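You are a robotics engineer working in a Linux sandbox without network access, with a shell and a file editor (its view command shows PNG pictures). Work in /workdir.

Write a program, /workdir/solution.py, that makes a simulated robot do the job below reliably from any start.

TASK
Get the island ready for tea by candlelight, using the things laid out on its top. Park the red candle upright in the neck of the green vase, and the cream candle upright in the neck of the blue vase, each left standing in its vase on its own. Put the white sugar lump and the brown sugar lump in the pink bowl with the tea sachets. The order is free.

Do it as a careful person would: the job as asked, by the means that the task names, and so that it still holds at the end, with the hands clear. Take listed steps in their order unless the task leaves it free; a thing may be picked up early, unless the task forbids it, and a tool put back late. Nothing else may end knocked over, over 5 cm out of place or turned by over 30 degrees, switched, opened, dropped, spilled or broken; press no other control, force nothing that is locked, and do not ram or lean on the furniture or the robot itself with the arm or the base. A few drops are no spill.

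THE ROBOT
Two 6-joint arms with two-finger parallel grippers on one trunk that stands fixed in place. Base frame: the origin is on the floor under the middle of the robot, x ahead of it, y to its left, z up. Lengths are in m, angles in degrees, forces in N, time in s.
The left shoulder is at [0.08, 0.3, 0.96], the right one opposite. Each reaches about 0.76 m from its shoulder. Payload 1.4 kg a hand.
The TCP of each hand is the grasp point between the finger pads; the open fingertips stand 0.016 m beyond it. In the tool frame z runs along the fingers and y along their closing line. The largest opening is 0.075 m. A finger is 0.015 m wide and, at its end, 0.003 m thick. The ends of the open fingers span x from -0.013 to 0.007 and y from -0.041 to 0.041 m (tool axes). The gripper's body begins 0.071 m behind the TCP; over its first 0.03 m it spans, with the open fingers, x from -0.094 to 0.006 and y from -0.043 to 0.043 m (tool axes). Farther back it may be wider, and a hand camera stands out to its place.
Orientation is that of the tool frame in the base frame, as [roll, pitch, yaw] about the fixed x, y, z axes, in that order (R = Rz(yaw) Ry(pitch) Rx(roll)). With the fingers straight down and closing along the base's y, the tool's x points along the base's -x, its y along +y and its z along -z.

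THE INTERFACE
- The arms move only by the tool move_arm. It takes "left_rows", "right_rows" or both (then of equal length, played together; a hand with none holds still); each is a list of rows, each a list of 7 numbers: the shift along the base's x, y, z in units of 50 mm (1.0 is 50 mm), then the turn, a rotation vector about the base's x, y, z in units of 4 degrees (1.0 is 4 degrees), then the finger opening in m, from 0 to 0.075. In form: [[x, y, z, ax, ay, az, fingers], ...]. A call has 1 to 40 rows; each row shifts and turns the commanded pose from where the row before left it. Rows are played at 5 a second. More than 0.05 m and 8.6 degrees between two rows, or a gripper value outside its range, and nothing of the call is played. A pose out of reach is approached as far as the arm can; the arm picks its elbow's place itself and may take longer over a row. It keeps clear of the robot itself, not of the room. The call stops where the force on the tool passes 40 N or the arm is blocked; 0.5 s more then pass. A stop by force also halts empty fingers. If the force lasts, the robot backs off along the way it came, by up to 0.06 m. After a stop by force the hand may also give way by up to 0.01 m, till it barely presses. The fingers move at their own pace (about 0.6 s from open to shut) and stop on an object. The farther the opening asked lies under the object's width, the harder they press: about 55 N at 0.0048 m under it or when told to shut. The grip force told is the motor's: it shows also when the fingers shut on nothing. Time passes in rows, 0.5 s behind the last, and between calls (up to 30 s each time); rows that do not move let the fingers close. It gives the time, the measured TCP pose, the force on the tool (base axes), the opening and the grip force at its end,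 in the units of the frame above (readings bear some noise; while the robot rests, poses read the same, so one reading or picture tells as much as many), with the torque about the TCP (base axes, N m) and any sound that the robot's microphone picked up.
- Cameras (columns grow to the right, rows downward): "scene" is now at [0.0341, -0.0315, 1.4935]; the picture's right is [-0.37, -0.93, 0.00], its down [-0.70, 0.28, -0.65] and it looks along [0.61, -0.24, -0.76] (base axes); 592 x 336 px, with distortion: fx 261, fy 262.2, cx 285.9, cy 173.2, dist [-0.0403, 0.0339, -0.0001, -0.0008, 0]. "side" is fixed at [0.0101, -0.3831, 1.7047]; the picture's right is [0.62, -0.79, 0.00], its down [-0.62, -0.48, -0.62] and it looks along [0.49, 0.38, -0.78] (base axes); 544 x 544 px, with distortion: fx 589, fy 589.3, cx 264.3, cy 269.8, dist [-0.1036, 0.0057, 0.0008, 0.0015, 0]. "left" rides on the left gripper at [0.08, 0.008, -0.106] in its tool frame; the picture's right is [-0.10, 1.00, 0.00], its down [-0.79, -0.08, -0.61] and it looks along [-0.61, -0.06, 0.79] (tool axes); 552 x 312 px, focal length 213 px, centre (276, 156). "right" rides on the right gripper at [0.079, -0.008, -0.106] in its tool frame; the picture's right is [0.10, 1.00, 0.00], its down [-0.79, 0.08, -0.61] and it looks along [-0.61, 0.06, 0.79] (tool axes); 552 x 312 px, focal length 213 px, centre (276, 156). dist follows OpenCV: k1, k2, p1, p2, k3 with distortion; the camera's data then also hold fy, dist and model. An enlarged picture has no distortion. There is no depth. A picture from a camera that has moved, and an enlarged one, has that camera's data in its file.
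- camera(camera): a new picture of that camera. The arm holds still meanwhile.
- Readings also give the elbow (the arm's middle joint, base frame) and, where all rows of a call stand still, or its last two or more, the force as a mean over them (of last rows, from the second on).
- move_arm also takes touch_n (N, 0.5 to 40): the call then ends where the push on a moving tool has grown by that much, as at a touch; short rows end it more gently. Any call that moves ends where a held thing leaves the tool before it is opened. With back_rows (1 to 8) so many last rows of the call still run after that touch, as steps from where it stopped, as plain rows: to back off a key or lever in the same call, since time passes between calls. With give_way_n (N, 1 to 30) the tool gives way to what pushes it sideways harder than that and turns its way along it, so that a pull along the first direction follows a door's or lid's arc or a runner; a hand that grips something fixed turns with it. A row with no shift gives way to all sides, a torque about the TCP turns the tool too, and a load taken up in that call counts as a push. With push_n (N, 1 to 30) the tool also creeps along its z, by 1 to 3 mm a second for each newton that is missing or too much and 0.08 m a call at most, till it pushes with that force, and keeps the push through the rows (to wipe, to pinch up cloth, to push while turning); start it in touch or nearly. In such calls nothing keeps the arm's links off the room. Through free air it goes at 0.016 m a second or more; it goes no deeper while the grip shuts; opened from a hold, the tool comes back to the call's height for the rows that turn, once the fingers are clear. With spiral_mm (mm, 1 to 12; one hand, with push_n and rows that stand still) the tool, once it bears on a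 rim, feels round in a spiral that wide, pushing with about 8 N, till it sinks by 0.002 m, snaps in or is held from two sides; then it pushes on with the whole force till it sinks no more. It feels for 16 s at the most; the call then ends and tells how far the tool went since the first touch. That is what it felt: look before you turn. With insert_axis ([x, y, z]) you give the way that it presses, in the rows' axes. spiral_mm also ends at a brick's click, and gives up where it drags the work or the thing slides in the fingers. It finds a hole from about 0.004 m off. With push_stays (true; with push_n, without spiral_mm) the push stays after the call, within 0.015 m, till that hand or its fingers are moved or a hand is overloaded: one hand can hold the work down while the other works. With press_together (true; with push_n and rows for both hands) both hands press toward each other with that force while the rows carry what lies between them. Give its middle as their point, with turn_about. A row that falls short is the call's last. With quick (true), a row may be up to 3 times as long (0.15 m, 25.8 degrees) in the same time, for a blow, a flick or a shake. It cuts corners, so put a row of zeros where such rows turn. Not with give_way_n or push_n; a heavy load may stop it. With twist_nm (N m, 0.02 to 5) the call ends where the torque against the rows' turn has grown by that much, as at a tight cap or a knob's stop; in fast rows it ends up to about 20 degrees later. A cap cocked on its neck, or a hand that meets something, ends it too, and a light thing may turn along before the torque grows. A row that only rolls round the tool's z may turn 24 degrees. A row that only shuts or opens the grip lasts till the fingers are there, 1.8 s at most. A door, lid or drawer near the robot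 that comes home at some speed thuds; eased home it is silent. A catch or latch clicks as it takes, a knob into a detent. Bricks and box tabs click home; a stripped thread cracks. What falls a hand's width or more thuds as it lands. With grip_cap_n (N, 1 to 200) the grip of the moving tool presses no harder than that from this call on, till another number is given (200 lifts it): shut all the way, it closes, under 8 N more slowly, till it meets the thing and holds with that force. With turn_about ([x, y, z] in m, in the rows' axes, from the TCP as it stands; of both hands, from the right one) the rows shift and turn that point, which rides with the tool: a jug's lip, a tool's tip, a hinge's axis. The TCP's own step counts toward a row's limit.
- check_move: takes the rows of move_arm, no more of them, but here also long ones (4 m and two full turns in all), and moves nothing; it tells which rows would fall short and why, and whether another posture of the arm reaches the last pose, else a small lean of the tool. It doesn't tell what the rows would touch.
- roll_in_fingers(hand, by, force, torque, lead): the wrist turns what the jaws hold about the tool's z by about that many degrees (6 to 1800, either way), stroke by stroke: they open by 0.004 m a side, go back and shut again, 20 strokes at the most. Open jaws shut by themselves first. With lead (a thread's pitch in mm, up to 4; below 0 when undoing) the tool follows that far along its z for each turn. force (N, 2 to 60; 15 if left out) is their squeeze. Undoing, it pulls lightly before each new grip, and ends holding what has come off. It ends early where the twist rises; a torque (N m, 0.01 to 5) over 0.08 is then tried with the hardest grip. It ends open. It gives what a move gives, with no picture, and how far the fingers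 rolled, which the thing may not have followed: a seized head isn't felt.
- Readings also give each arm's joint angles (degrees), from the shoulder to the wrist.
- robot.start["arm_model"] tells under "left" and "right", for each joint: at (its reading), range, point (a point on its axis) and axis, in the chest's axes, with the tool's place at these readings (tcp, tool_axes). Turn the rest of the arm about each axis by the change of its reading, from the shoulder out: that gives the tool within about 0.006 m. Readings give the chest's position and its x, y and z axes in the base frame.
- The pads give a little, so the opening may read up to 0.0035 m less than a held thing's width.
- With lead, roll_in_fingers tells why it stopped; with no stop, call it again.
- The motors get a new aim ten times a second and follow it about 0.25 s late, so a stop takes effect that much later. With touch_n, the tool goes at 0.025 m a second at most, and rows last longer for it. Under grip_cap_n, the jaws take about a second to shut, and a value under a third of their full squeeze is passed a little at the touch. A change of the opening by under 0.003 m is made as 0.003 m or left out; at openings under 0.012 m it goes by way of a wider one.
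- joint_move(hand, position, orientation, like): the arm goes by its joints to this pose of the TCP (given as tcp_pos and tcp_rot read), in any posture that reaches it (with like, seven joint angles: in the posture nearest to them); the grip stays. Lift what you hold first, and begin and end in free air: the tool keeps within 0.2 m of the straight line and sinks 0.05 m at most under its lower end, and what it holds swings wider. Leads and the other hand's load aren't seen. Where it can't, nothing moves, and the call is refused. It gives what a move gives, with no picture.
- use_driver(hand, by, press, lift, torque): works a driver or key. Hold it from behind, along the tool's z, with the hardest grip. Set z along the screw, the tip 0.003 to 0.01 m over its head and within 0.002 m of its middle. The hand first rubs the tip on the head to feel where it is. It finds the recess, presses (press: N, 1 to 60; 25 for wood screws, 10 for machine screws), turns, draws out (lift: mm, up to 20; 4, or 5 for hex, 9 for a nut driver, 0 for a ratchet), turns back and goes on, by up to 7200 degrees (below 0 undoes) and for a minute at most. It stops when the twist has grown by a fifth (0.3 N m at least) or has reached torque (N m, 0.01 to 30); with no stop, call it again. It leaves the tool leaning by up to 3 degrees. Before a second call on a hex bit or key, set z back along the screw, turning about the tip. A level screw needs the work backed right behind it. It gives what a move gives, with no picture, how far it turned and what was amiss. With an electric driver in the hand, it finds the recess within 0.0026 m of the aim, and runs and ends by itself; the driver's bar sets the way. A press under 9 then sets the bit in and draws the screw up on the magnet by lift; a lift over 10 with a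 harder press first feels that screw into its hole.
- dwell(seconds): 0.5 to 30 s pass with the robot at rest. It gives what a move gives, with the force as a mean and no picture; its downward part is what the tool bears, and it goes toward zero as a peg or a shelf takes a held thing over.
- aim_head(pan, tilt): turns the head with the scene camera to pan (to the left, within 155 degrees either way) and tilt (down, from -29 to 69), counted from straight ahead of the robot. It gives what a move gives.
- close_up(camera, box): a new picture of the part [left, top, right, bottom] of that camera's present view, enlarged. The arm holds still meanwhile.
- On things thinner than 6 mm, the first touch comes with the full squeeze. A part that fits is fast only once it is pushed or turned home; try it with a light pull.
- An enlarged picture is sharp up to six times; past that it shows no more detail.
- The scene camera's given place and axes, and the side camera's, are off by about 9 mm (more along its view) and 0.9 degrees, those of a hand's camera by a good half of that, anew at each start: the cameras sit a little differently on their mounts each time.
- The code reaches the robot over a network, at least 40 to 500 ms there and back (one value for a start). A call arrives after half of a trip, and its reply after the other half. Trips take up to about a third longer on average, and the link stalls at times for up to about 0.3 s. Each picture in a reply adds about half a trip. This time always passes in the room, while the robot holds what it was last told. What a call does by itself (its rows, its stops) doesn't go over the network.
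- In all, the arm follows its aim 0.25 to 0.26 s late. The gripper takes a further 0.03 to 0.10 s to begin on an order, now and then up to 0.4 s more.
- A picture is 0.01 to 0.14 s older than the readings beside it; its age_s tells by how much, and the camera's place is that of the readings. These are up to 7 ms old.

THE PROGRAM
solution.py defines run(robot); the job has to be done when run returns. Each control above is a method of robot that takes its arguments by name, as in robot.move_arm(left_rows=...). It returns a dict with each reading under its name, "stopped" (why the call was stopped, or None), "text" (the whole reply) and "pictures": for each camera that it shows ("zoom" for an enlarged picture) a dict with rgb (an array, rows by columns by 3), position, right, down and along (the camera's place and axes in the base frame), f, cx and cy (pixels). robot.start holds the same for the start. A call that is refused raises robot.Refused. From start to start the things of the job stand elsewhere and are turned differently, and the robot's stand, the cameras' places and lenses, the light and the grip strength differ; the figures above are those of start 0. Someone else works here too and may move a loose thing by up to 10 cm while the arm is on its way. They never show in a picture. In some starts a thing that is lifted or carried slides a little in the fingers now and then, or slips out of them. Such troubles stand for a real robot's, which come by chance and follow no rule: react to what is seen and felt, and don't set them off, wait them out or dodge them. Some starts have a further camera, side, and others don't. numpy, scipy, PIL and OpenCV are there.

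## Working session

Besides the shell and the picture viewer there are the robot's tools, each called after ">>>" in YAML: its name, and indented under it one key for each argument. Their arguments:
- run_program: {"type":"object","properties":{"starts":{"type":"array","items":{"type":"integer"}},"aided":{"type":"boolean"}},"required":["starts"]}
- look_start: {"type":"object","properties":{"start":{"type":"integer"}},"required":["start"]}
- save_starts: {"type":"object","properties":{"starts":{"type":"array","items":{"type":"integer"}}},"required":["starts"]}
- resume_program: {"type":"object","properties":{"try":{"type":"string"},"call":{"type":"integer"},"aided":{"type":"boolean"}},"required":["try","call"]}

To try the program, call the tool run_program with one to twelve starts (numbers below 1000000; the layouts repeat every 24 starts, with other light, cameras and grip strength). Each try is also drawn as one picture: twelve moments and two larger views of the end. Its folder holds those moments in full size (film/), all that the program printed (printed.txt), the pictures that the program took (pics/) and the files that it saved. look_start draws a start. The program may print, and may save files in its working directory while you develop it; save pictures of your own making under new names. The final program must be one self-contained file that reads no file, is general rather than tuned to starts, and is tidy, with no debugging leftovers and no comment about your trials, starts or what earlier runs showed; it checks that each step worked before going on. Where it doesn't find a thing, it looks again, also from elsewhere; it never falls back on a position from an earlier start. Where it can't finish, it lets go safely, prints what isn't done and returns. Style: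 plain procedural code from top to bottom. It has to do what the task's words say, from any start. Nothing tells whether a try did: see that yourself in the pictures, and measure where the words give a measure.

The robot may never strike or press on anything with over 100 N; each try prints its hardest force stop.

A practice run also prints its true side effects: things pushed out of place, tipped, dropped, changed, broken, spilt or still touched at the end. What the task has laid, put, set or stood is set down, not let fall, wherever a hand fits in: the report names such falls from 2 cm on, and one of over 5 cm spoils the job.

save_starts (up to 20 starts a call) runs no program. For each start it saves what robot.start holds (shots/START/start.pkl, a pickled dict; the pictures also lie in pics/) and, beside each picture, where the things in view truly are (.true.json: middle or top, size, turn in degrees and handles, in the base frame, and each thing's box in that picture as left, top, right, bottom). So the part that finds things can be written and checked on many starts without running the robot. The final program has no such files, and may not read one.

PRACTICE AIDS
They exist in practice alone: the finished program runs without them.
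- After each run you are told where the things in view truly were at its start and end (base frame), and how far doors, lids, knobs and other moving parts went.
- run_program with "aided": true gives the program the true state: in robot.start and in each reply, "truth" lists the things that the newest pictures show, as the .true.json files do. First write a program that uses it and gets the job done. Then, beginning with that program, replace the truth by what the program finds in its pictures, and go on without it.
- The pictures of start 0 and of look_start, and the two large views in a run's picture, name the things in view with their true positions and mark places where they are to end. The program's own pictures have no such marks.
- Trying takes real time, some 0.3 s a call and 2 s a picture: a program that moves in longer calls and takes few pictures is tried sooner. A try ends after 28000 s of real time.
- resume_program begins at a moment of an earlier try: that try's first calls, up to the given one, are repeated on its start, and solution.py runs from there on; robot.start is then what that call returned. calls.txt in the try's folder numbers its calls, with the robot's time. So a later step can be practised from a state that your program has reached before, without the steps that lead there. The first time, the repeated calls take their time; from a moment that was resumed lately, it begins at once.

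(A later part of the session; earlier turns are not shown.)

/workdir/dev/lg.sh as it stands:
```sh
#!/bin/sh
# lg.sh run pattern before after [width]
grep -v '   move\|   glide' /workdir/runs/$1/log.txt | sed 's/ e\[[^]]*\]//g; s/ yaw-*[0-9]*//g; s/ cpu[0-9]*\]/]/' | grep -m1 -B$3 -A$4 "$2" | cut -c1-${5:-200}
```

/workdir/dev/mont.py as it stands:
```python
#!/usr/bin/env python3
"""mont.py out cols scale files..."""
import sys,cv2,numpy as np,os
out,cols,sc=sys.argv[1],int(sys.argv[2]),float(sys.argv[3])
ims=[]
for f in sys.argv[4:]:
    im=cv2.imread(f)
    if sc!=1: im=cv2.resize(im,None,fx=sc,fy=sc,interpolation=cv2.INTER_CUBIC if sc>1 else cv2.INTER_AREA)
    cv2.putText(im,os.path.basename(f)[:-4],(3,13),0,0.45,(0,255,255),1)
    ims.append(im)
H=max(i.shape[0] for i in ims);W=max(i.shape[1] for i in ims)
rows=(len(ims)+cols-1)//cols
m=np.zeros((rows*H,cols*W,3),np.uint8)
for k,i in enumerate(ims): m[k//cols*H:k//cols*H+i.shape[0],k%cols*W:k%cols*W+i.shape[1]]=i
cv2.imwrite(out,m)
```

View /tmp/v/a.png

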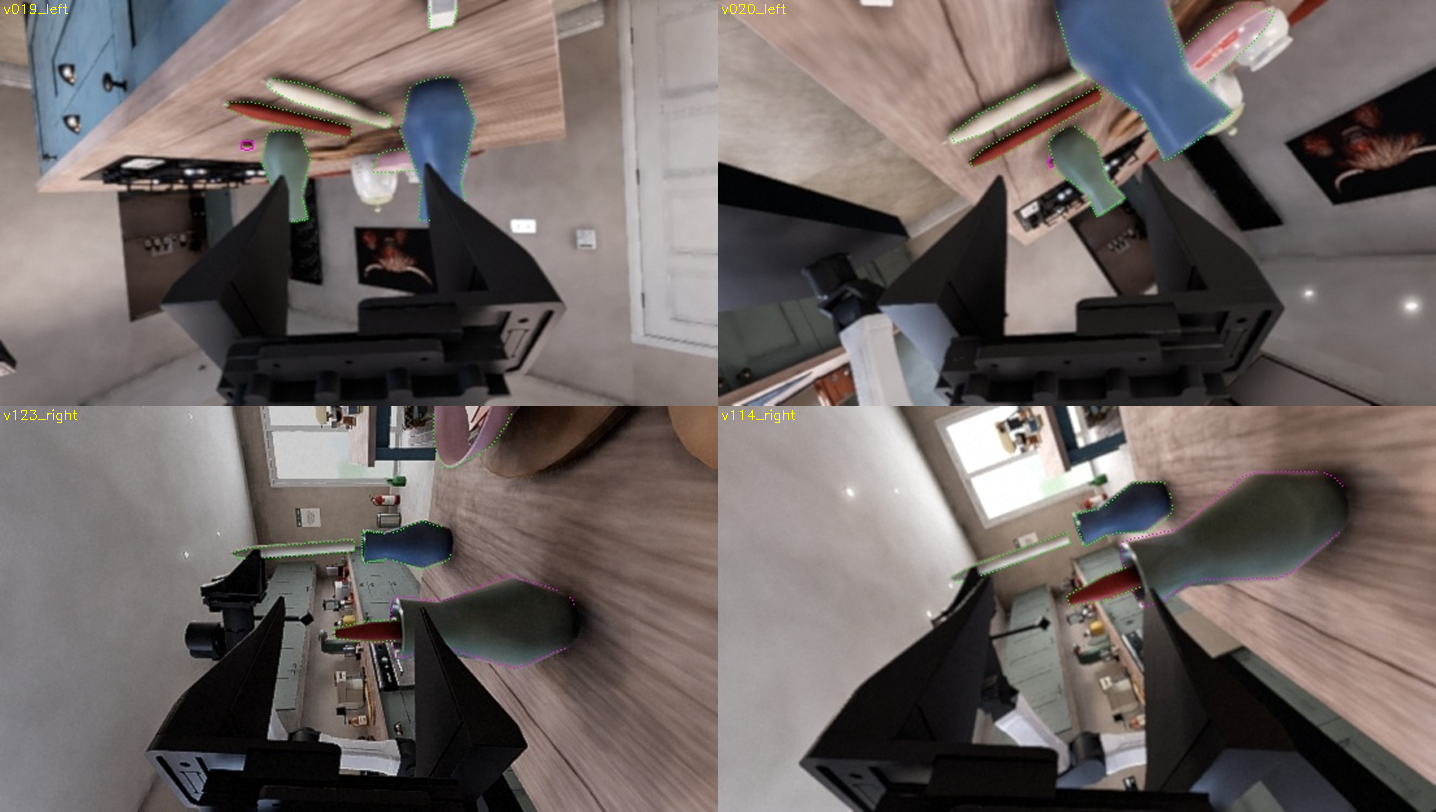

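>>> run_program:
  starts: [32,35,36,38,40,41,42,61,50,68,49,43]
  aided: true

```text
start 32: the program ran to its end; ended at 701 s after 312 calls; force stops 0; side effects: none; picture: runs/013_start32/film.png
truly, at the start (base frame, m): dinner candle middle [0.495, -0.14, 0.92], turned -180.0 degrees; dinner candle middle [0.495, -0.06, 0.92], turned -180.0 degrees; sugar lump middle [0.489, 0.115, 0.917], turned 105.0 degrees; tea bowl middle [0.768, -0.105, 0.955], turned 180.0 degrees; brown sugar lump middle [0.433, -0.265, 0.917], turned -128.0 degrees; vase middle [0.55, -0.25, 0.99], turned -180.0 degrees; vase middle [0.55, 0.04, 0.99], turned -180.0 degrees; near island cupboard door middle [0.375, -0.175, 0.508], turned to 0.0 degrees (shut 0.0, open 100.0)
truly, at the end (base frame, m): dinner candle middle [0.547, -0.25, 1.019], turned -89.0 degrees; dinner candle middle [0.553, 0.041, 1.019], turned -106.0 degrees; sugar lump middle [0.762, -0.094, 0.973], turned 117.0 degrees; tea bowl middle [0.768, -0.105, 0.955], turned 180.0 degrees; brown sugar lump middle [0.766, -0.122, 0.973], turned -130.0 degrees
truly, parts that move: near island cupboard door turns from 0 (shut) to 100 (open) degrees: 0 at the start, 0 to 0 on the way, 0 at the end; rear left hob knob turns from 0 (shut) to 150 (open) degrees: 0 at the start, 0 to 0 on the way, 0 at the end
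calls 312 pics 129 t 699.2 cpu 50

start 35: the program ran to its end; ended at 649 s after 295 calls; force stops 0; side effects: none; picture: runs/013_start35/film.png
truly, at the start (base frame, m): dinner candle middle [0.495, -0.14, 0.92], turned -180.0 degrees; dinner candle middle [0.495, -0.06, 0.92], turned -180.0 degrees; sugar lump middle [0.512, 0.113, 0.917], turned -54.0 degrees; tea bowl middle [0.768, -0.105, 0.955], turned 180.0 degrees; brown sugar lump middle [0.489, -0.176, 0.917], turned -110.0 degrees; vase middle [0.55, -0.25, 0.99], turned -180.0 degrees; vase middle [0.55, 0.04, 0.99], turned -180.0 degrees; near island cupboard door middle [0.375, -0.175, 0.508], turned to 0.0 degrees (shut 0.0, open 100.0)
truly, at the end (base frame, m): dinner candle middle [0.548, -0.251, 1.019], turned -126.0 degrees; dinner candle middle [0.553, 0.039, 1.019], turned -128.0 degrees; sugar lump middle [0.766, -0.096, 0.973], turned -58.0 degrees; tea bowl middle [0.768, -0.105, 0.955], turned 180.0 degrees; brown sugar lump middle [0.76, -0.13, 0.972], turned 50.0 degrees
truly, parts that move: near island cupboard door turns from 0 (shut) to 100 (open) degrees: 0 at the start, 0 to 0 on the way, 0 at the end
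setback: the cream candle moved
calls 295 pics 139 t 647.9 cpu 57

start 36: the program ran to its end; ended at 654 s after 300 calls; force stops 0; side effects: none; picture: runs/013_start36/film.png
truly, at the start (base frame, m): dinner candle middle [0.495, -0.14, 0.92], turned -180.0 degrees; dinner candle middle [0.495, -0.06, 0.92], turned -180.0 degrees; sugar lump middle [0.484, -0.093, 0.917], turned 56.0 degrees; tea bowl middle [0.768, -0.105, 0.955], turned 180.0 degrees; brown sugar lump middle [0.414, -0.266, 0.917], turned 97.0 degrees; vase middle [0.55, -0.25, 0.99], turned -180.0 degrees; vase middle [0.55, 0.04, 0.99], turned -180.0 degrees; near island cupboard door middle [0.375, -0.175, 0.508], turned to 0.0 degrees (shut 0.0, open 100.0)
truly, at the end (base frame, m): dinner candle middle [0.549, -0.249, 1.019], turned -86.0 degrees; dinner candle middle [0.552, 0.041, 1.019], turned -94.0 degrees; sugar lump middle [0.765, -0.097, 0.973], turned 24.0 degrees; tea bowl middle [0.768, -0.105, 0.955], turned -180.0 degrees; brown sugar lump middle [0.748, -0.135, 0.967], turned 50.0 degrees
truly, parts that move: near island cupboard door turns from 0 (shut) to 100 (open) degrees: 0 at the start, 0 to 0 on the way, 0 at the end; rear left hob knob turns from 0 (shut) to 150 (open) degrees: 0 at the start, 0 to 0 on the way, 0 at the end
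calls 300 pics 129 t 653.0 cpu 50

start 38: the program ran to its end; ended at 597 s after 296 calls; force stops 0; side effects: none; picture: runs/013_start38/film.png
truly, at the start (base frame, m): dinner candle middle [0.495, -0.14, 0.92], turned -180.0 degrees; dinner candle middle [0.495, -0.06, 0.92], turned -180.0 degrees; sugar lump middle [0.433, 0.102, 0.917], turned -164.0 degrees; tea bowl middle [0.768, -0.105, 0.955], turned 180.0 degrees; brown sugar lump middle [0.396, -0.208, 0.917], turned -30.0 degrees; vase middle [0.55, -0.25, 0.99], turned -180.0 degrees; vase middle [0.55, 0.04, 0.99], turned -180.0 degrees; near island cupboard door middle [0.375, -0.175, 0.508], turned to 0.0 degrees (shut 0.0, open 100.0)
truly, at the end (base frame, m): dinner candle middle [0.549, -0.252, 1.019], turned -102.0 degrees; dinner candle middle [0.551, 0.039, 1.019], turned -88.0 degrees; sugar lump middle [0.761, -0.097, 0.973], turned -154.0 degrees; tea bowl middle [0.768, -0.105, 0.955], turned 180.0 degrees; brown sugar lump middle [0.733, -0.141, 0.952], turned -62.0 degrees
truly, parts that move: near island cupboard door turns from 0 (shut) to 100 (open) degrees: 0 at the start, 0 to 0 on the way, 0 at the end; rear left hob knob turns from 0 (shut) to 150 (open) degrees: 0 at the start, 0 to 0 on the way, 0 at the end; front left hob knob turns from 0 (shut) to 150 (open) degrees: 0 at the start, 0 to 0 on the way, 0 at the end
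calls 296 pics 129 t 595.9 cpu 53

start 40: the program ran to its end; ended at 381 s after 227 calls; force stops 0; side effects: none; picture: runs/013_start40/film.png
truly, at the start (base frame, m): dinner candle middle [0.495, -0.14, 0.92], turned -180.0 degrees; dinner candle middle [0.495, -0.06, 0.92], turned -180.0 degrees; vase top [0.55, 0.04, 0.914], turned -180.0 degrees; sugar lump middle [0.466, -0.095, 0.917], turned 102.0 degrees; tea bowl middle [0.768, -0.105, 0.955], turned 180.0 degrees; brown sugar lump middle [0.416, -0.196, 0.917], turned 116.0 degrees; vase middle [0.55, -0.25, 0.99], turned -180.0 degrees; vase middle [0.55, 0.04, 0.99], turned -180.0 degrees; near island cupboard door middle [0.375, -0.175, 0.508], turned to 0.0 degrees (shut 0.0, open 100.0)
truly, at the end (base frame, m): dinner candle middle [0.533, -0.096, 0.92], turned 178.0 degrees; dinner candle middle [0.495, -0.06, 0.92], turned -180.0 degrees; vase top [0.55, 0.04, 0.914], turned -180.0 degrees; sugar lump middle [0.758, -0.092, 0.974], turned -130.0 degrees; tea bowl middle [0.768, -0.105, 0.955], turned 180.0 degrees; brown sugar lump middle [0.76, -0.129, 0.972], turned 108.0 degrees
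truly, parts that move: near island cupboard door turns from 0 (shut) to 100 (open) degrees: 0 at the start, 0 to 0 on the way, 0 at the end
setback: the red candle is not where it was
setback: the red candle is not where it was
setback: the red candle is not where it was
setback: the red candle is not where it was
setback: the red candle is not where it was
setback: the red candle is not where it was
setback: the red candle is not where it was
setback: the red candle is not where it was
not done: the red candle has not been seen in the green vase
not done: the cream candle has not been seen in the blue vase
calls 227 pics 114 t 380.9 cpu 47

start 41: the program ran to its end; ended at 604 s after 303 calls; force stops 0; side effects: none; picture: runs/013_start41/film.png
truly, at the start (base frame, m): dinner candle middle [0.495, -0.14, 0.92], turned -180.0 degrees; dinner candle middle [0.495, -0.06, 0.92], turned -180.0 degrees; vase top [0.55, 0.04, 0.914], turned -180.0 degrees; sugar lump middle [0.48, 0.101, 0.917], turned -70.0 degrees; tea bowl middle [0.768, -0.105, 0.955], turned 180.0 degrees; brown sugar lump middle [0.459, -0.37, 0.917], turned -136.0 degrees; vase middle [0.55, -0.25, 0.99], turned -180.0 degrees; vase middle [0.55, 0.04, 0.99], turned -180.0 degrees; near island cupboard door middle [0.375, -0.175, 0.508], turned to 0.0 degrees (shut 0.0, open 100.0)
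truly, at the end (base frame, m): dinner candle middle [0.551, -0.251, 1.019], turned -163.0 degrees; dinner candle middle [0.555, 0.042, 1.019], turned -88.0 degrees; vase top [0.55, 0.04, 0.914], turned -180.0 degrees; sugar lump middle [0.759, -0.097, 0.973], turned -59.0 degrees; tea bowl middle [0.768, -0.105, 0.955], turned -180.0 degrees; brown sugar lump middle [0.751, -0.14, 0.967], turned -63.0 degrees
truly, parts that move: near island cupboard door turns from 0 (shut) to 100 (open) degrees: 0 at the start, 0 to 0 on the way, 0 at the end; rear left hob knob turns from 0 (shut) to 150 (open) degrees: 0 at the start, 0 to 0 on the way, 0 at the end
setback: the red candle is not where it was
calls 303 pics 141 t 603.6 cpu 58

start 42: the program ran to its end; ended at 716 s after 298 calls; force stops 0; side effects: none; picture: runs/013_start42/film.png
truly, at the start (base frame, m): dinner candle middle [0.495, -0.14, 0.92], turned -180.0 degrees; vase top [0.55, -0.25, 0.914], turned -180.0 degrees; dinner candle middle [0.495, -0.06, 0.92], turned -180.0 degrees; vase top [0.55, 0.04, 0.914], turned -180.0 degrees; sugar lump middle [0.438, 0.08, 0.917], turned 2.0 degrees; tea bowl middle [0.768, -0.105, 0.955], turned 180.0 degrees; brown sugar lump middle [0.454, -0.187, 0.917], turned 107.0 degrees; vase middle [0.55, -0.25, 0.99], turned -180.0 degrees; vase middle [0.55, 0.04, 0.99], turned -180.0 degrees; near island cupboard door middle [0.375, -0.175, 0.508], turned to 0.0 degrees (shut 0.0, open 100.0)
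truly, at the end (base frame, m): dinner candle middle [0.55, -0.249, 1.019], turned -100.0 degrees; vase top [0.55, -0.25, 0.914], turned -180.0 degrees; dinner candle middle [0.555, 0.04, 1.019], turned -72.0 degrees; vase top [0.55, 0.04, 0.914], turned 180.0 degrees; sugar lump middle [0.767, -0.095, 0.973], turned 0.0 degrees; tea bowl middle [0.768, -0.105, 0.955], turned 180.0 degrees; brown sugar lump middle [0.763, -0.113, 0.973], turned 87.0 degrees
truly, parts that move: near island cupboard door turns from 0 (shut) to 100 (open) degrees: 0 at the start, 0 to 0 on the way, 0 at the end; rear left hob knob turns from 0 (shut) to 150 (open) degrees: 0 at the start, 0 to 0 on the way, 0 at the end
calls 298 pics 129 t 713.9 cpu 56

start 61: the program ran to its end; ended at 585 s after 309 calls; force stops 0; side effects: none; picture: runs/013_start61/film.png
truly, at the start (base frame, m): dinner candle middle [0.545, 0.21, 0.92], turned -180.0 degrees; dinner candle middle [0.545, 0.29, 0.92], turned -180.0 degrees; sugar lump middle [0.423, 0.395, 0.917], turned -159.0 degrees; tea bowl middle [0.818, 0.245, 0.955], turned 180.0 degrees; brown sugar lump middle [0.439, -0.006, 0.917], turned -126.0 degrees; rear left hob knob middle [0.497, -0.455, 0.928], turned to 0.0 degrees (shut 0.0, open 150.0); front left hob knob middle [0.497, -0.525, 0.928], turned to 0.0 degrees (shut 0.0, open 150.0); vase middle [0.6, 0.39, 0.99], turned -180.0 degrees; front left burner cap middle [0.64, -0.365, 0.941], turned -180.0 degrees; rear right hob knob middle [0.497, -0.595, 0.928], turned to 0.0 degrees (shut 0.0, open 150.0); vase middle [0.6, 0.1, 0.99], turned -180.0 degrees; top island drawer middle [0.619, -0.52, 0.761], slid to 0.0 (shut 0.0, open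 0.445); front right hob knob middle [0.497, -0.665, 0.928], turned to 0.0 degrees (shut 0.0, open 150.0); near island cupboard door middle [0.425, 0.175, 0.508], turned to 0.0 degrees (shut 0.0, open 100.0); left pan support middle [0.74, -0.365, 0.942], turned -90.0 degrees
truly, at the end (base frame, m): dinner candle middle [0.601, 0.1, 1.019], turned -118.0 degrees; dinner candle middle [0.599, 0.387, 1.019], turned -89.0 degrees; sugar lump middle [0.805, 0.256, 0.974], turned 50.0 degrees; tea bowl middle [0.818, 0.245, 0.955], turned 180.0 degrees; brown sugar lump middle [0.778, 0.217, 0.955], turned -65.0 degrees; rear right hob knob middle [0.497, -0.595, 0.928], turned to 0.0 degrees (shut 0.0, open 150.0); front left hob knob middle [0.497, -0.525, 0.928], turned to 0.0 degrees (shut 0.0, open 150.0); front right hob knob middle [0.497, -0.665, 0.928], turned to 0.0 degrees (shut 0.0, open 150.0); rear left hob knob middle [0.497, -0.455, 0.928], turned to 0.0 degrees (shut 0.0, open 150.0)
truly, parts that move: rear left hob knob turns from 0 (shut) to 150 (open) degrees: 0 at the start, 0 to 0 on the way, 0 at the end; front left hob knob turns from 0 (shut) to 150 (open) degrees: 0 at the start, 0 to 0 on the way, 0 at the end; rear right hob knob turns from 0 (shut) to 150 (open) degrees: 0 at the start, 0 to 0 on the way, 0 at the end; top island drawer slides from 0 (shut) to 445 (open) mm: 0 at the start, 0 to 0 on the way, 0 at the end; front right hob knob turns from 0 (shut) to 150 (open) degrees: 0 at the start, 0 to 0 on the way, 0 at the end; near island cupboard door turns from 0 (shut) to 100 (open) degrees: 0 at the start, 0 to 0 on the way, 0 at the end
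setback: the cream candle moved
calls 309 pics 139 t 584.3 cpu 48

start 50: the program ran to its end; ended at 579 s after 315 calls; force stops 0; side effects: none; picture: runs/013_start50/film.png
truly, at the start (base frame, m): dinner candle middle [0.545, 0.21, 0.92], turned -180.0 degrees; dinner candle middle [0.545, 0.29, 0.92], turned -180.0 degrees; sugar lump middle [0.447, 0.34, 0.917], turned 157.0 degrees; tea bowl middle [0.818, 0.245, 0.955], turned 180.0 degrees; brown sugar lump middle [0.445, 0.104, 0.917], turned 78.0 degrees; rear left hob knob middle [0.497, -0.455, 0.928], turned to 0.0 degrees (shut 0.0, open 150.0); front left hob knob middle [0.497, -0.525, 0.928], turned to 0.0 degrees (shut 0.0, open 150.0); vase middle [0.6, 0.39, 0.99], turned -180.0 degrees; front left burner cap middle [0.64, -0.365, 0.941], turned -180.0 degrees; rear right hob knob middle [0.497, -0.595, 0.928], turned to 0.0 degrees (shut 0.0, open 150.0); vase middle [0.6, 0.1, 0.99], turned -180.0 degrees; top island drawer middle [0.619, -0.52, 0.761], slid to 0.0 (shut 0.0, open 0.445); near island cupboard door middle [0.425, 0.175, 0.508], turned to 0.0 degrees (shut 0.0, open 100.0); front right hob knob middle [0.497, -0.665, 0.928], turned to 0.0 degrees (shut 0.0, open 150.0); left pan support middle [0.74, -0.365, 0.942], turned -90.0 degrees
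truly, at the end (base frame, m): dinner candle middle [0.6, 0.099, 1.019], turned -142.0 degrees; dinner candle middle [0.604, 0.388, 1.019], turned -59.0 degrees; sugar lump middle [0.8, 0.263, 0.974], turned 51.0 degrees; tea bowl middle [0.818, 0.246, 0.955], turned -177.0 degrees; brown sugar lump middle [0.801, 0.244, 0.973], turned 76.0 degrees; rear right hob knob middle [0.497, -0.595, 0.928], turned to 0.0 degrees (shut 0.0, open 150.0); front left hob knob middle [0.497, -0.525, 0.928], turned to 0.0 degrees (shut 0.0, open 150.0); front right hob knob middle [0.497, -0.665, 0.928], turned to 0.0 degrees (shut 0.0, open 150.0); rear left hob knob middle [0.497, -0.455, 0.928], turned to 0.0 degrees (shut 0.0, open 150.0)
truly, parts that move: rear left hob knob turns from 0 (shut) to 150 (open) degrees: 0 at the start, 0 to 0 on the way, 0 at the end; front left hob knob turns from 0 (shut) to 150 (open) degrees: 0 at the start, 0 to 0 on the way, 0 at the end; rear right hob knob turns from 0 (shut) to 150 (open) degrees: 0 at the start, 0 to 0 on the way, 0 at the end; top island drawer slides from 0 (shut) to 445 (open) mm: 0 at the start, 0 to 0 on the way, 0 at the end; near island cupboard door turns from 0 (shut) to 100 (open) degrees: 0 at the start, 0 to 0 on the way, 0 at the end; front right hob knob turns from 0 (shut) to 150 (open) degrees: 0 at the start, 0 to 0 on the way, 0 at the end
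setback: the cream candle has slipped out of the fingers
calls 315 pics 142 t 578.2 cpu 48

start 68: the program ran to its end; ended at 618 s after 307 calls; force stops 0; side effects: none; picture: runs/013_start68/film.png
truly, at the start (base frame, m): dinner candle middle [0.495, -0.09, 0.92], turned -180.0 degrees; dinner candle middle [0.495, -0.01, 0.92], turned -180.0 degrees; vase top [0.55, 0.09, 0.914], turned -180.0 degrees; sugar lump middle [0.402, 0.154, 0.917], turned -25.0 degrees; tea bowl middle [0.768, -0.055, 0.955], turned 180.0 degrees; brown sugar lump middle [0.529, -0.29, 0.917], turned 59.0 degrees; vase middle [0.55, 0.09, 0.99], turned -180.0 degrees; vase middle [0.55, -0.2, 0.99], turned -180.0 degrees; rear left hob knob middle [0.447, -0.755, 0.928], turned to 0.0 degrees (shut 0.0, open 150.0); front left burner cap middle [0.59, -0.665, 0.941], turned -180.0 degrees
truly, at the end (base frame, m): dinner candle middle [0.549, -0.201, 1.019], turned -171.0 degrees; dinner candle middle [0.558, 0.091, 1.019], turned -111.0 degrees; vase top [0.55, 0.09, 0.914], turned -180.0 degrees; sugar lump middle [0.765, -0.054, 0.973], turned -65.0 degrees; tea bowl middle [0.768, -0.055, 0.955], turned -180.0 degrees; brown sugar lump middle [0.753, -0.069, 0.972], turned 50.0 degrees; rear left hob knob middle [0.447, -0.755, 0.928], turned to 0.0 degrees (shut 0.0, open 150.0)
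truly, parts that move: rear left hob knob turns from 0 (shut) to 150 (open) degrees: 0 at the start, 0 to 0 on the way, 0 at the end; near island cupboard door turns from 0 (shut) to 100 (open) degrees: 0 at the start, 0 to 0 on the way, 0 at the end
calls 307 pics 129 t 617.0 cpu 58

start 49: the program ran to its end; ended at 546 s after 287 calls; force stops 0; side effects: none; picture: runs/013_start49/film.png
truly, at the start (base frame, m): dinner candle middle [0.495, -0.34, 0.92], turned -180.0 degrees; dinner candle middle [0.495, -0.26, 0.92], turned -180.0 degrees; sugar lump middle [0.441, -0.119, 0.917], turned 39.0 degrees; tea bowl middle [0.768, -0.305, 0.955], turned 180.0 degrees; brown sugar lump middle [0.4, -0.568, 0.917], turned 147.0 degrees; vase middle [0.55, -0.45, 0.99], turned -180.0 degrees; vase middle [0.55, -0.16, 0.99], turned -180.0 degrees; near island cupboard door middle [0.375, -0.375, 0.508], turned to 0.0 degrees (shut 0.0, open 100.0)
truly, at the end (base frame, m): dinner candle middle [0.546, -0.446, 1.019], turned -101.0 degrees; dinner candle middle [0.551, -0.163, 1.019], turned -86.0 degrees; sugar lump middle [0.765, -0.295, 0.974], turned -91.0 degrees; tea bowl middle [0.768, -0.305, 0.955], turned 180.0 degrees; brown sugar lump middle [0.733, -0.341, 0.952], turned 27.0 degrees
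truly, parts that move: near island cupboard door turns from 0 (shut) to 100 (open) degrees: 0 at the start, 0 to 0 on the way, 0 at the end; rear left hob knob turns from 0 (shut) to 150 (open) degrees: 0 at the start, 0 to 0 on the way, 0 at the end
calls 287 pics 129 t 545.5 cpu 47

start 43: the program ran to its end; ended at 653 s after 305 calls; force stops 0; side effects: none; picture: runs/013_start43/film.png
truly, at the start (base frame, m): dinner candle middle [0.59, 0.11, 0.92], turned -135.0 degrees; dinner candle middle [0.534, 0.166, 0.92], turned -135.0 degrees; sugar lump middle [0.421, 0.113, 0.917], turned 146.0 degrees; tea bowl middle [0.759, 0.327, 0.955], turned -135.0 degrees; brown sugar lump middle [0.665, -0.112, 0.917], turned -96.0 degrees; vase middle [0.502, 0.276, 0.99], turned -135.0 degrees
truly, at the end (base frame, m): dinner candle middle [0.706, 0.073, 1.019], turned -153.0 degrees; dinner candle middle [0.501, 0.276, 1.019], turned -147.0 degrees; sugar lump middle [0.757, 0.341, 0.975], turned 95.0 degrees; tea bowl middle [0.759, 0.327, 0.955], turned -135.0 degrees; brown sugar lump middle [0.752, 0.314, 0.973], turned -85.0 degrees
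truly, parts that move: near island cupboard door turns from 0 (shut) to 100 (open) degrees: 0 at the start, 0 to 0 on the way, 0 at the end
calls 305 pics 125 t 652.4 cpu 47
```

```bash
cd /workdir && sh dev/lg.sh 013_start40 "not where" 14 30 200; cd dev; python lumps.py 013
```

```text
[c115 t227] >> fetch
[c116 t227] v53 scene f615 blue vase 0.88 at [555.1  36.7 909.8]; green vase 0.93 at [ 553.5 -253.9  910. ]; pink bowl 0.97; red candle 1.00; cream candle 0.99 
[c116 t227]   plan_spot left [ 453.7 -258.1] 122 0.17
[c116 t227]   plan_spot right [ 399.3 -361.5] -267 0.14
[c116 t227] plan_pick red candle 0.55 right [ 3.6 -0.   9. ] q[20. 40. 61. 65.  5. 19.] cpu 1.1
[c116 t227]   plan_spot left [481.9 -49.4] 156 0.32
[c116 t227]   plan_spot right [ 402.7 -369.7] -265 0.15
[c116 t227] plan_pick cream candle 0.58 right [ 5.1 -0.   9. ] q[30. 39. 64. 55. 12. 28.] cpu 1.1
[c116 t227] >> pick right red candle
[c117 t232] route right to [20.2 41.4 45.4 79.2  5.2 19.8] clear [ 52.5  65.5 100.5 138.5 125.   82.9  54.2  41.9  34.1] min 34 cpu 1.3
[c119 t242] v54 scene f615 blue vase 0.87; green vase 1.00; pink bowl 1.00; red candle 1.00; cream candle 0.99 
[c120 t242] v55 right f213 blue vase 0.78; green vase 0.84; pink bowl 0.96; red candle 0.97; cream candle 0.99 
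[c121 t242] v56 right f312 green vase 0.77; red candle 0.96; cream candle 1.00 
[c124 t248] v57 right f311 cream candle 0.80 MISSED red candle 0.00
[c124 t248] PRINT setback: the red candle is not where it was
[c125 t252] >> find red candle
[c125 t252] route right to [-70. -15.  75.  75.   0.   0.] clear [ 35.1  40.9  54.1  73.9 143.9 139.8 114.6  73.5  53.6] min 35 cpu 1.2
[c127 t261] v58 scene f950 green vase 0.92 at [ 553.3 -253.9  910.1] 
[c128 t261] v59 scene f940 green vase 0.93 at [ 553.2 -253.8  910.1] 
[c129 t261] v60 scene f912 green vase 0.93 at [ 553.2 -253.6  910.1] 
[c130 t261] v61 scene f957 green vase 0.92 at [ 553.1 -253.5  910.1] 
[c131 t261] v62 scene f1003 green vase 0.93 at [ 553.1 -253.4  910.1] 
[c131 t261] AT GOAL red candle False 
[c133 t261] find red candle in v63 True [(64, 0.99), (64, 0.92)]
[c133 t261] >> fetch
[c134 t261] v65 scene f615 blue vase 0.88 at [554.4  37.5 910. ]; green vase 0.95 at [ 553.  -253.4  910. ]; pink bowl 0.94; red candle 1.00; cream candle 0.99 
[c134 t261]   plan_spot right [ 402.8 -388.5] 94 0.14
[c134 t261] plan_pick red candle 1.44 right [-61.4   0.8  10.8] q[21. 49. 51. 46.  8. 22.] cpu 0.9
[c134 t261] plan_pick cream candle None cpu 0.8
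[c134 t261] >> pick right red candle
[c135 t266] route right to [21.5 45.3 43.8 56.3  8.5 22.5] clear [ 55.   72.2 115.7 151.5 157.1 136.6  57.7  42.6  45.7] min 40 cpu 1.3
[c138 t277] v66 scene f615 blue vase 0.87; green vase 0.75; pink bowl 1.00; red candle 1.00; cream candle 0.99 
[c139 t277] v67 right f213 blue vase 0.80; pink bowl 0.98 
[c140 t277] v68 right f312 blue vase 0.67; pink bowl 1.00; red candle 1.00 
[c146 t286] v69 right f312 pink bowl 0.89 
[c146 t286] PRINT setback: the red candle is not where it was
[c147 t289] >> find red candle
[c149 t289] find red candle in v70 True [(71, 0.99), (71, 0.88)]
[c149 t289] >> fetch
[c150 t289] v72 scene f615 blue vase 0.87; green vase 0.75; pink bowl 1.00; red candle 1.00; cream candle 0.99 
[c150 t289]   plan_spot right [ 403.4 -374.1] -264 0.14
[c150 t289] plan_pick red candle 1.45 right [-61.4   0.8  10.8] q[21. 49. 51. 46.  8. 22.] cpu 0.9
[c150 t289] plan_pick cream candle None cpu 0.8
[c150 t289] >> pick right red candle
[c151 t292] route right to [21.5 45.5 43.5 56.4  8.5 22.5] clear [54.6 54.3 53.3 52.  50.3 48.6 47.1 45.9 45.4] min 45 cpu 0.0
start32 w  right [-10.3   9.2  75.8] [ 17.1  18.  -20.4] 0.03 true-est [1. 2. 0.] miss [-1.3  0.7  0.1] end [-6. 11. 63.]
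start32 b  right [ -4.1 -15.1  80.8] [ 14.2  19.  -13.1] 0.01 true-est [3. 1. 2.] miss [ 0.  -0.3 -2.3] end [ -2. -17.  63.]
start35 w  right [-9.2  9.3 73.5] [ 19.3  17.5 -20.7] 0.02 true-est [2. 6. 3.] miss [ 0.8 -0.6  1.4] end [-2.  9. 63.]
start35 b  right [ -7.7 -11.1  78.1] [ 15.3  18.9 -15.6] 0.01 true-est [ 1. -3. -0.] miss [ 1.3  0.2 -1.5] end [ -8. -25.  62.]
start36 w  right [-10.4   9.   77.9] [ 18.8  17.6 -19. ] 0.03 true-est [-1.  3.  1.] miss [0.4 0.9 0.9] end [-3.  7. 63.]
start36 b  right [-10.9 -14.7  77. ] [ 15.2  20.3 -13.6] 0.02 true-est [-1.  1.  1.] miss [ 0.7  0.1 -1.5] end [-20. -30.  57.]
start38 w  right [-10.5   9.1  76.5] [ 19.1  17.9 -18.4] 0.04 true-est [1. 4. 1.] miss [-0.8 -0.8  3.1] end [-5.  7. 63.]
start38 b  right [-11.  -15.4  76.6] [ 15.5  20.  -14.4] 0.02 true-est [ 3. -1.  1.] miss [ 0.9 -1.3 -0.1] end [-35. -36.  42.]
start40 w  right [-8.9  9.6 79.4] [ 9.3 18.4 20.6] 0.04 true-est [ 2. -0.  2.] miss [ 0.5 -0.5  1.4] end [-10.  13.  64.]
start40 b  right [ -6.2 -11.7  79.9] [ 15.5  18.5 -14.6] 0.02 true-est [-0. -1. -0.] miss [ 1.4 -0.1 -0.8] end [ -8. -24.  62.]
start41 w  right [-10.6   9.1  75.3] [ 19.2  18.3 -19.7] 0.03 true-est [-1. -1.  0.] miss [ 0.6  0.4 -6.2] end [-9.  8. 63.]
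start41 b  right [ -5.1 -16.3  75.9] [ 15.3  19.  -13.5] 0.04 true-est [1. 1. 1.] miss [ 0.3 -0.6  0.3] end [-17. -35.  57.]
start42 w  right [-8.4 10.  78.1] [ 9.2 18.9 19. ] 0.04 true-est [ 2. -2.  0.] miss [ 0.9 -0.2  0.9] end [-1. 10. 63.]
start42 b  right [ -6.2 -11.4  77.4] [ 2.2 20.5 20.1] 0.03 true-est [ 2. -1. -2.] miss [ 2.  -0.2  0.4] end [-5. -8. 63.]
start43 w  left [-0.4 11.8 73.5] [-6.2 24.7  0. ] 0.00 true-est [-2. -1.  0.] miss [ 1.7  0.2 -0.8] end [-4. 13. 65.]
start43 b  left [ -3.9 -10.8  72.8] [-17.2  24.4  -0.2] 0.01 true-est [-1.  2.  1.] miss [ 1.  -0.8  2.8] end [ -7. -13.  63.]
start49 w  right [-0.5 12.  75.4] [ 0.7 23.3  1.6] 0.00 true-est [-5.  2.  1.] miss [ 1.2 -0.1  0.2] end [-3. 10. 64.]
start49 b  right [ -8.9 -15.6  74.5] [15.5 22.3 -5.7] 0.00 true-est [-3. -3. -0.] miss [ 0.8 -0.1 -1.3] end [-35. -36.  42.]
start50 w  left [-13.3  12.7  81.5] [-8.7 12.8 21.9] 0.21 true-est [-2. -2.  1.] miss [-0.8 -1.1 -4.4] end [-18.  17.  64.]
start50 b  left [-11.5  -4.6  82. ] [-12.   11.8  23. ] 0.21 true-est [-1. -3.  2.] miss [0.1 0.9 0.2] end [-17.  -2.  63.]
start61 w  left [-12.8  12.   82. ] [-8.3 13.8 21.5] 0.13 true-est [ 0. -3.  1.] miss [ 0.7 -0.1  1.6] end [-13.  12.  64.]
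start61 b  left [-20.7  -6.6  82. ] [-0.9 15.6  1.9] 0.24 true-est [0. 1. 1.] miss [ 0.5 -0.2 -0.1] end [-40. -28.  45.]
start68 w  right [-11.2   8.   80.5] [ 21.8  14.7 -22.7] 0.06 true-est [-0.  3.  0.] miss [-1.1 -1.2  0.3] end [-3.  1. 63.]
start68 b  right [-19.3 -12.   80.4] [ 14.8  19.4 -12.9] 0.01 true-est [ 1.  1. -0.] miss [-0.8 -0.3 -1. ] end [-15. -14.  62.]
```

```bash
cd /workdir && grep -n -A22 "put_in_bowl right brown" runs/013_start49/log.txt | cut -c1-220; grep -n -B8 -A3 ">> find brown" runs/013_start49/log.txt | tail -12| cut -c1-200; python dev/mont.py /tmp/v/a.png 2 1.3 runs/013_start40/v066_scene.jpg runs/013_start40/v067_right.jpg runs/013_start40/v068_right.jpg runs/013_start40/v069_right.jpg
```

```text
164:[c103 t197 cpu14] >> put_in_bowl right brown lump
165-[c103 t197 cpu15] route right to [ -5.4  54.7  36.   23.  -19.2 -13.9] clear [47.6 42.9 39.2 30.3 50.4 40.2 47.5 36.5 34.2] min 29 cpu 1.4
166-[c104 t204 cpu15]    move right 23 q [-20.8, 33.0, 0.0, 48.6, 43.3, 80.9, 14.9] F [6.1, -3.2, 3.1] w 0.015 60.4   
167-[c105 t209 cpu15]    move right 23 q [-6.1, 55.4, 0.0, 34.0, 26.4, 71.6, -9.9] F [-4.1, 0.1, 0.5] w 0.015 59.9   
168-[c106 t209 cpu15] v47 scene f675 blue vase 0.98 at [ 557.3 -153.   910. ]; green vase 0.75 at [ 561.4 -443.9  910.1]; pink bowl 0.98 e[10.3  9.7]; red candle 0.99 e[ 8.6  5.6 -0.3] yaw1; cream candle 1.00 e[7.2 5.7 0
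169-[c107 t209 cpu15] v48 right f213 pink bowl 0.83 e[10.1  9.7] 
170-[c108 t209 cpu16] v49 scene f1312 blue vase 1.00 at [ 557.2 -152.9  910. ]; pink bowl 0.94 e[10.   9.9] 
171-[c109 t213 cpu16]    move right 11 q [-5.5, 56.4, 0.0, 39.0, 18.5, 71.9, -10.1] F [-1.2, 0.2, 1.3] w 0.015 60.2   
172-[c109 t213 cpu16]    glide asked [ 0.6  1.6  5.  -7.2  0.4  0. ] miss [-1.2  1.2 10.2] dq [ 0.1 -1.7  2.  -1.6 -0.1 -0.2] lead [ 0.2  0.7  0.5 -0.9  0.2 -0.1]
173-[c110 t214 cpu16]    move right 5 q [-5.5, 58.0, 0.0, 37.9, 19.1, 71.9, -10.1] F [-4.2, 0.8, -0.6] w 0.015 60.0   
174-[c110 t214 cpu16]    glide asked [-0.1  1.7 -2.   1.6  0.1  0.2] miss [ 0.8  0.8 -2.1] dq [ 0.  -0.1  0.8 -1.  -0.2 -0.1] lead [ 0.2  0.8 -0.4  0.1  0.4  0.1]
175-[c111 t214 cpu16] v50 right f213 pink bowl 0.67 e[10.  10.1] 
176-[c112 t214 cpu16] v51 scene f1312 blue vase 1.00 at [ 557.1 -152.7  910. ]; pink bowl 0.93 e[ 9.9 10.3] 
177-[c113 t216 cpu16]    move right 5 q [-5.5, 59.0, 0.0, 37.9, 18.1, 72.0, -10.1] F [-1.0, -1.0, 2.0] w 0.015 59.6   
178-[c113 t216 cpu16]    glide asked [ 0.2  1.   0.9 -1.9  0.4 -0. ] miss [-2.5  0.3  4. ] dq [-0.1 -1.   0.9  0.  -0.4 -0. ] lead [ 0.2  0.8  0.5 -0.8  0.7  0.1]
179-[c114 t218 cpu16]    move right 4 q [-5.4, 60.0, 0.0, 37.6, 18.3, 72.5, -10.1] F [-6.3, -0.3, -0.9] w 0.015 60.1   
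180-[c114 t218 cpu16]    glide asked [ 0.1  1.  -0.9 -0.   0.4  0. ] miss [-1.3 -0.  -5.3] dq [ 0.   0.1  0.4  0.3  0.1 -0. ] lead [ 0.2  0.6  0.1 -1.1  0.6  0.1]
181-[c115 t219 cpu16]    move right 4 q [-5.3, 60.4, 0.0, 36.5, 18.3, 72.5, -10.1] F [-3.7, -0.4, -0.3] w 0.015 60.3   
182-[c115 t219 cpu16]    glide asked [-0.  -0.1 -0.4 -0.3 -0.1  0. ] miss [ 0.8 -0.1 -1.3] dq [ 0.   0.4 -0.6  0.3  0.1 -0. ] lead [ 0.2  0.2  0.8 -1.4  0.5  0.2]
183-[c116 t221 cpu16]    move right 5 q [-5.4, 60.4, 0.0, 36.4, 18.3, 72.5, -10.1] F [-2.6, 0.2, -0.5] w 0.0248 0.0   
184-[c117 t224 cpu16]    move right 9 q [-5.6, 55.8, 0.0, 37.1, 23.0, 72.5, -10.1] F [-3.6, 0.6, -4.1] w 0.0248 0.1   
185-[c117 t224 cpu16]    glide asked [-0.7 -5.5 -0.4  5.9 -0.7 -0.2] miss [  2.9   3.2 -14.6] dq [ 0.4  0.9  1.  -1.3  0.6  0.2] lead [-0.2 -0.8 -0.2 -0.2 -0.1 -0. ]
186-[c117 t224 cpu16] >> find brown lump
178-[c113 t216 cpu16]    glide asked [ 0.2  1.   0.9 -1.9  0.4 -0. ] miss [-2.5  0.3  4. ] dq [-0.1 -1.   0.9  0.  -0.4 -0. ] lead [ 0.2  0.8  0.5 -0.8  0.7  0.1]
179-[c114 t218 cpu16]    move right 4 q [-5.4, 60.0, 0.0, 37.6, 18.3, 72.5, -10.1] F [-6.3, -0.3, -0.9] w 0.015 60.1   
180-[c114 t218 cpu16]    glide asked [ 0.1  1.  -0.9 -0.   0.4  0. ] miss [-1.3 -0.  -5.3] dq [ 0.   0.1  0.4  0.3  0.1 -0. ] lead [ 0.2  0.6  0.1 -1.1  0.6  0.1]
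181-[c115 t219 cpu16]    move right 4 q [-5.3, 60.4, 0.0, 36.5, 18.3, 72.5, -10.1] F [-3.7, -0.4, -0.3] w 0.015 60.3   
182-[c115 t219 cpu16]    glide asked [-0.  -0.1 -0.4 -0.3 -0.1  0. ] miss [ 0.8 -0.1 -1.3] dq [ 0.   0.4 -0.6  0.3  0.1 -0. ] lead [ 0.2  0.2  0.8 -1.4  0.5  0.2]
183-[c116 t221 cpu16]    move right 5 q [-5.4, 60.4, 0.0, 36.4, 18.3, 72.5, -10.1] F [-2.6, 0.2, -0.5] w 0.0248 0.0   
184-[c117 t224 cpu16]    move right 9 q [-5.6, 55.8, 0.0, 37.1, 23.0, 72.5, -10.1] F [-3.6, 0.6, -4.1] w 0.0248 0.1   
185-[c117 t224 cpu16]    glide asked [-0.7 -5.5 -0.4  5.9 -0.7 -0.2] miss [  2.9   3.2 -14.6] dq [ 0.4  0.9  1.  -1.3  0.6  0.2] lead [-0.2 -0.8 -0.2 -0.2 -0.1 -0. ]
186:[c117 t224 cpu16] >> find brown lump
187-[c117 t224 cpu17] route right to [-70. -15.  75.  75.   0.   0.] clear [ 34.   43.3  51.1 115.6 134.8 164.1 121.   74.1  53.6] min 34 cpu 1.3
188-[c118 t233 cpu17]    move right 38 q [-71.0, -13.9, 0.0, 74.6, 76.4, 90.3, 3.5] F [1.0, 0.8, -0.4] w 0.0248 0.0   
189-[c119 t233 cpu17] v52 scene f1312 blue vase 1.00 at [ 557.1 -152.5  910. ]; pink bowl 0.89 e[ 9.8 10.5] 
```

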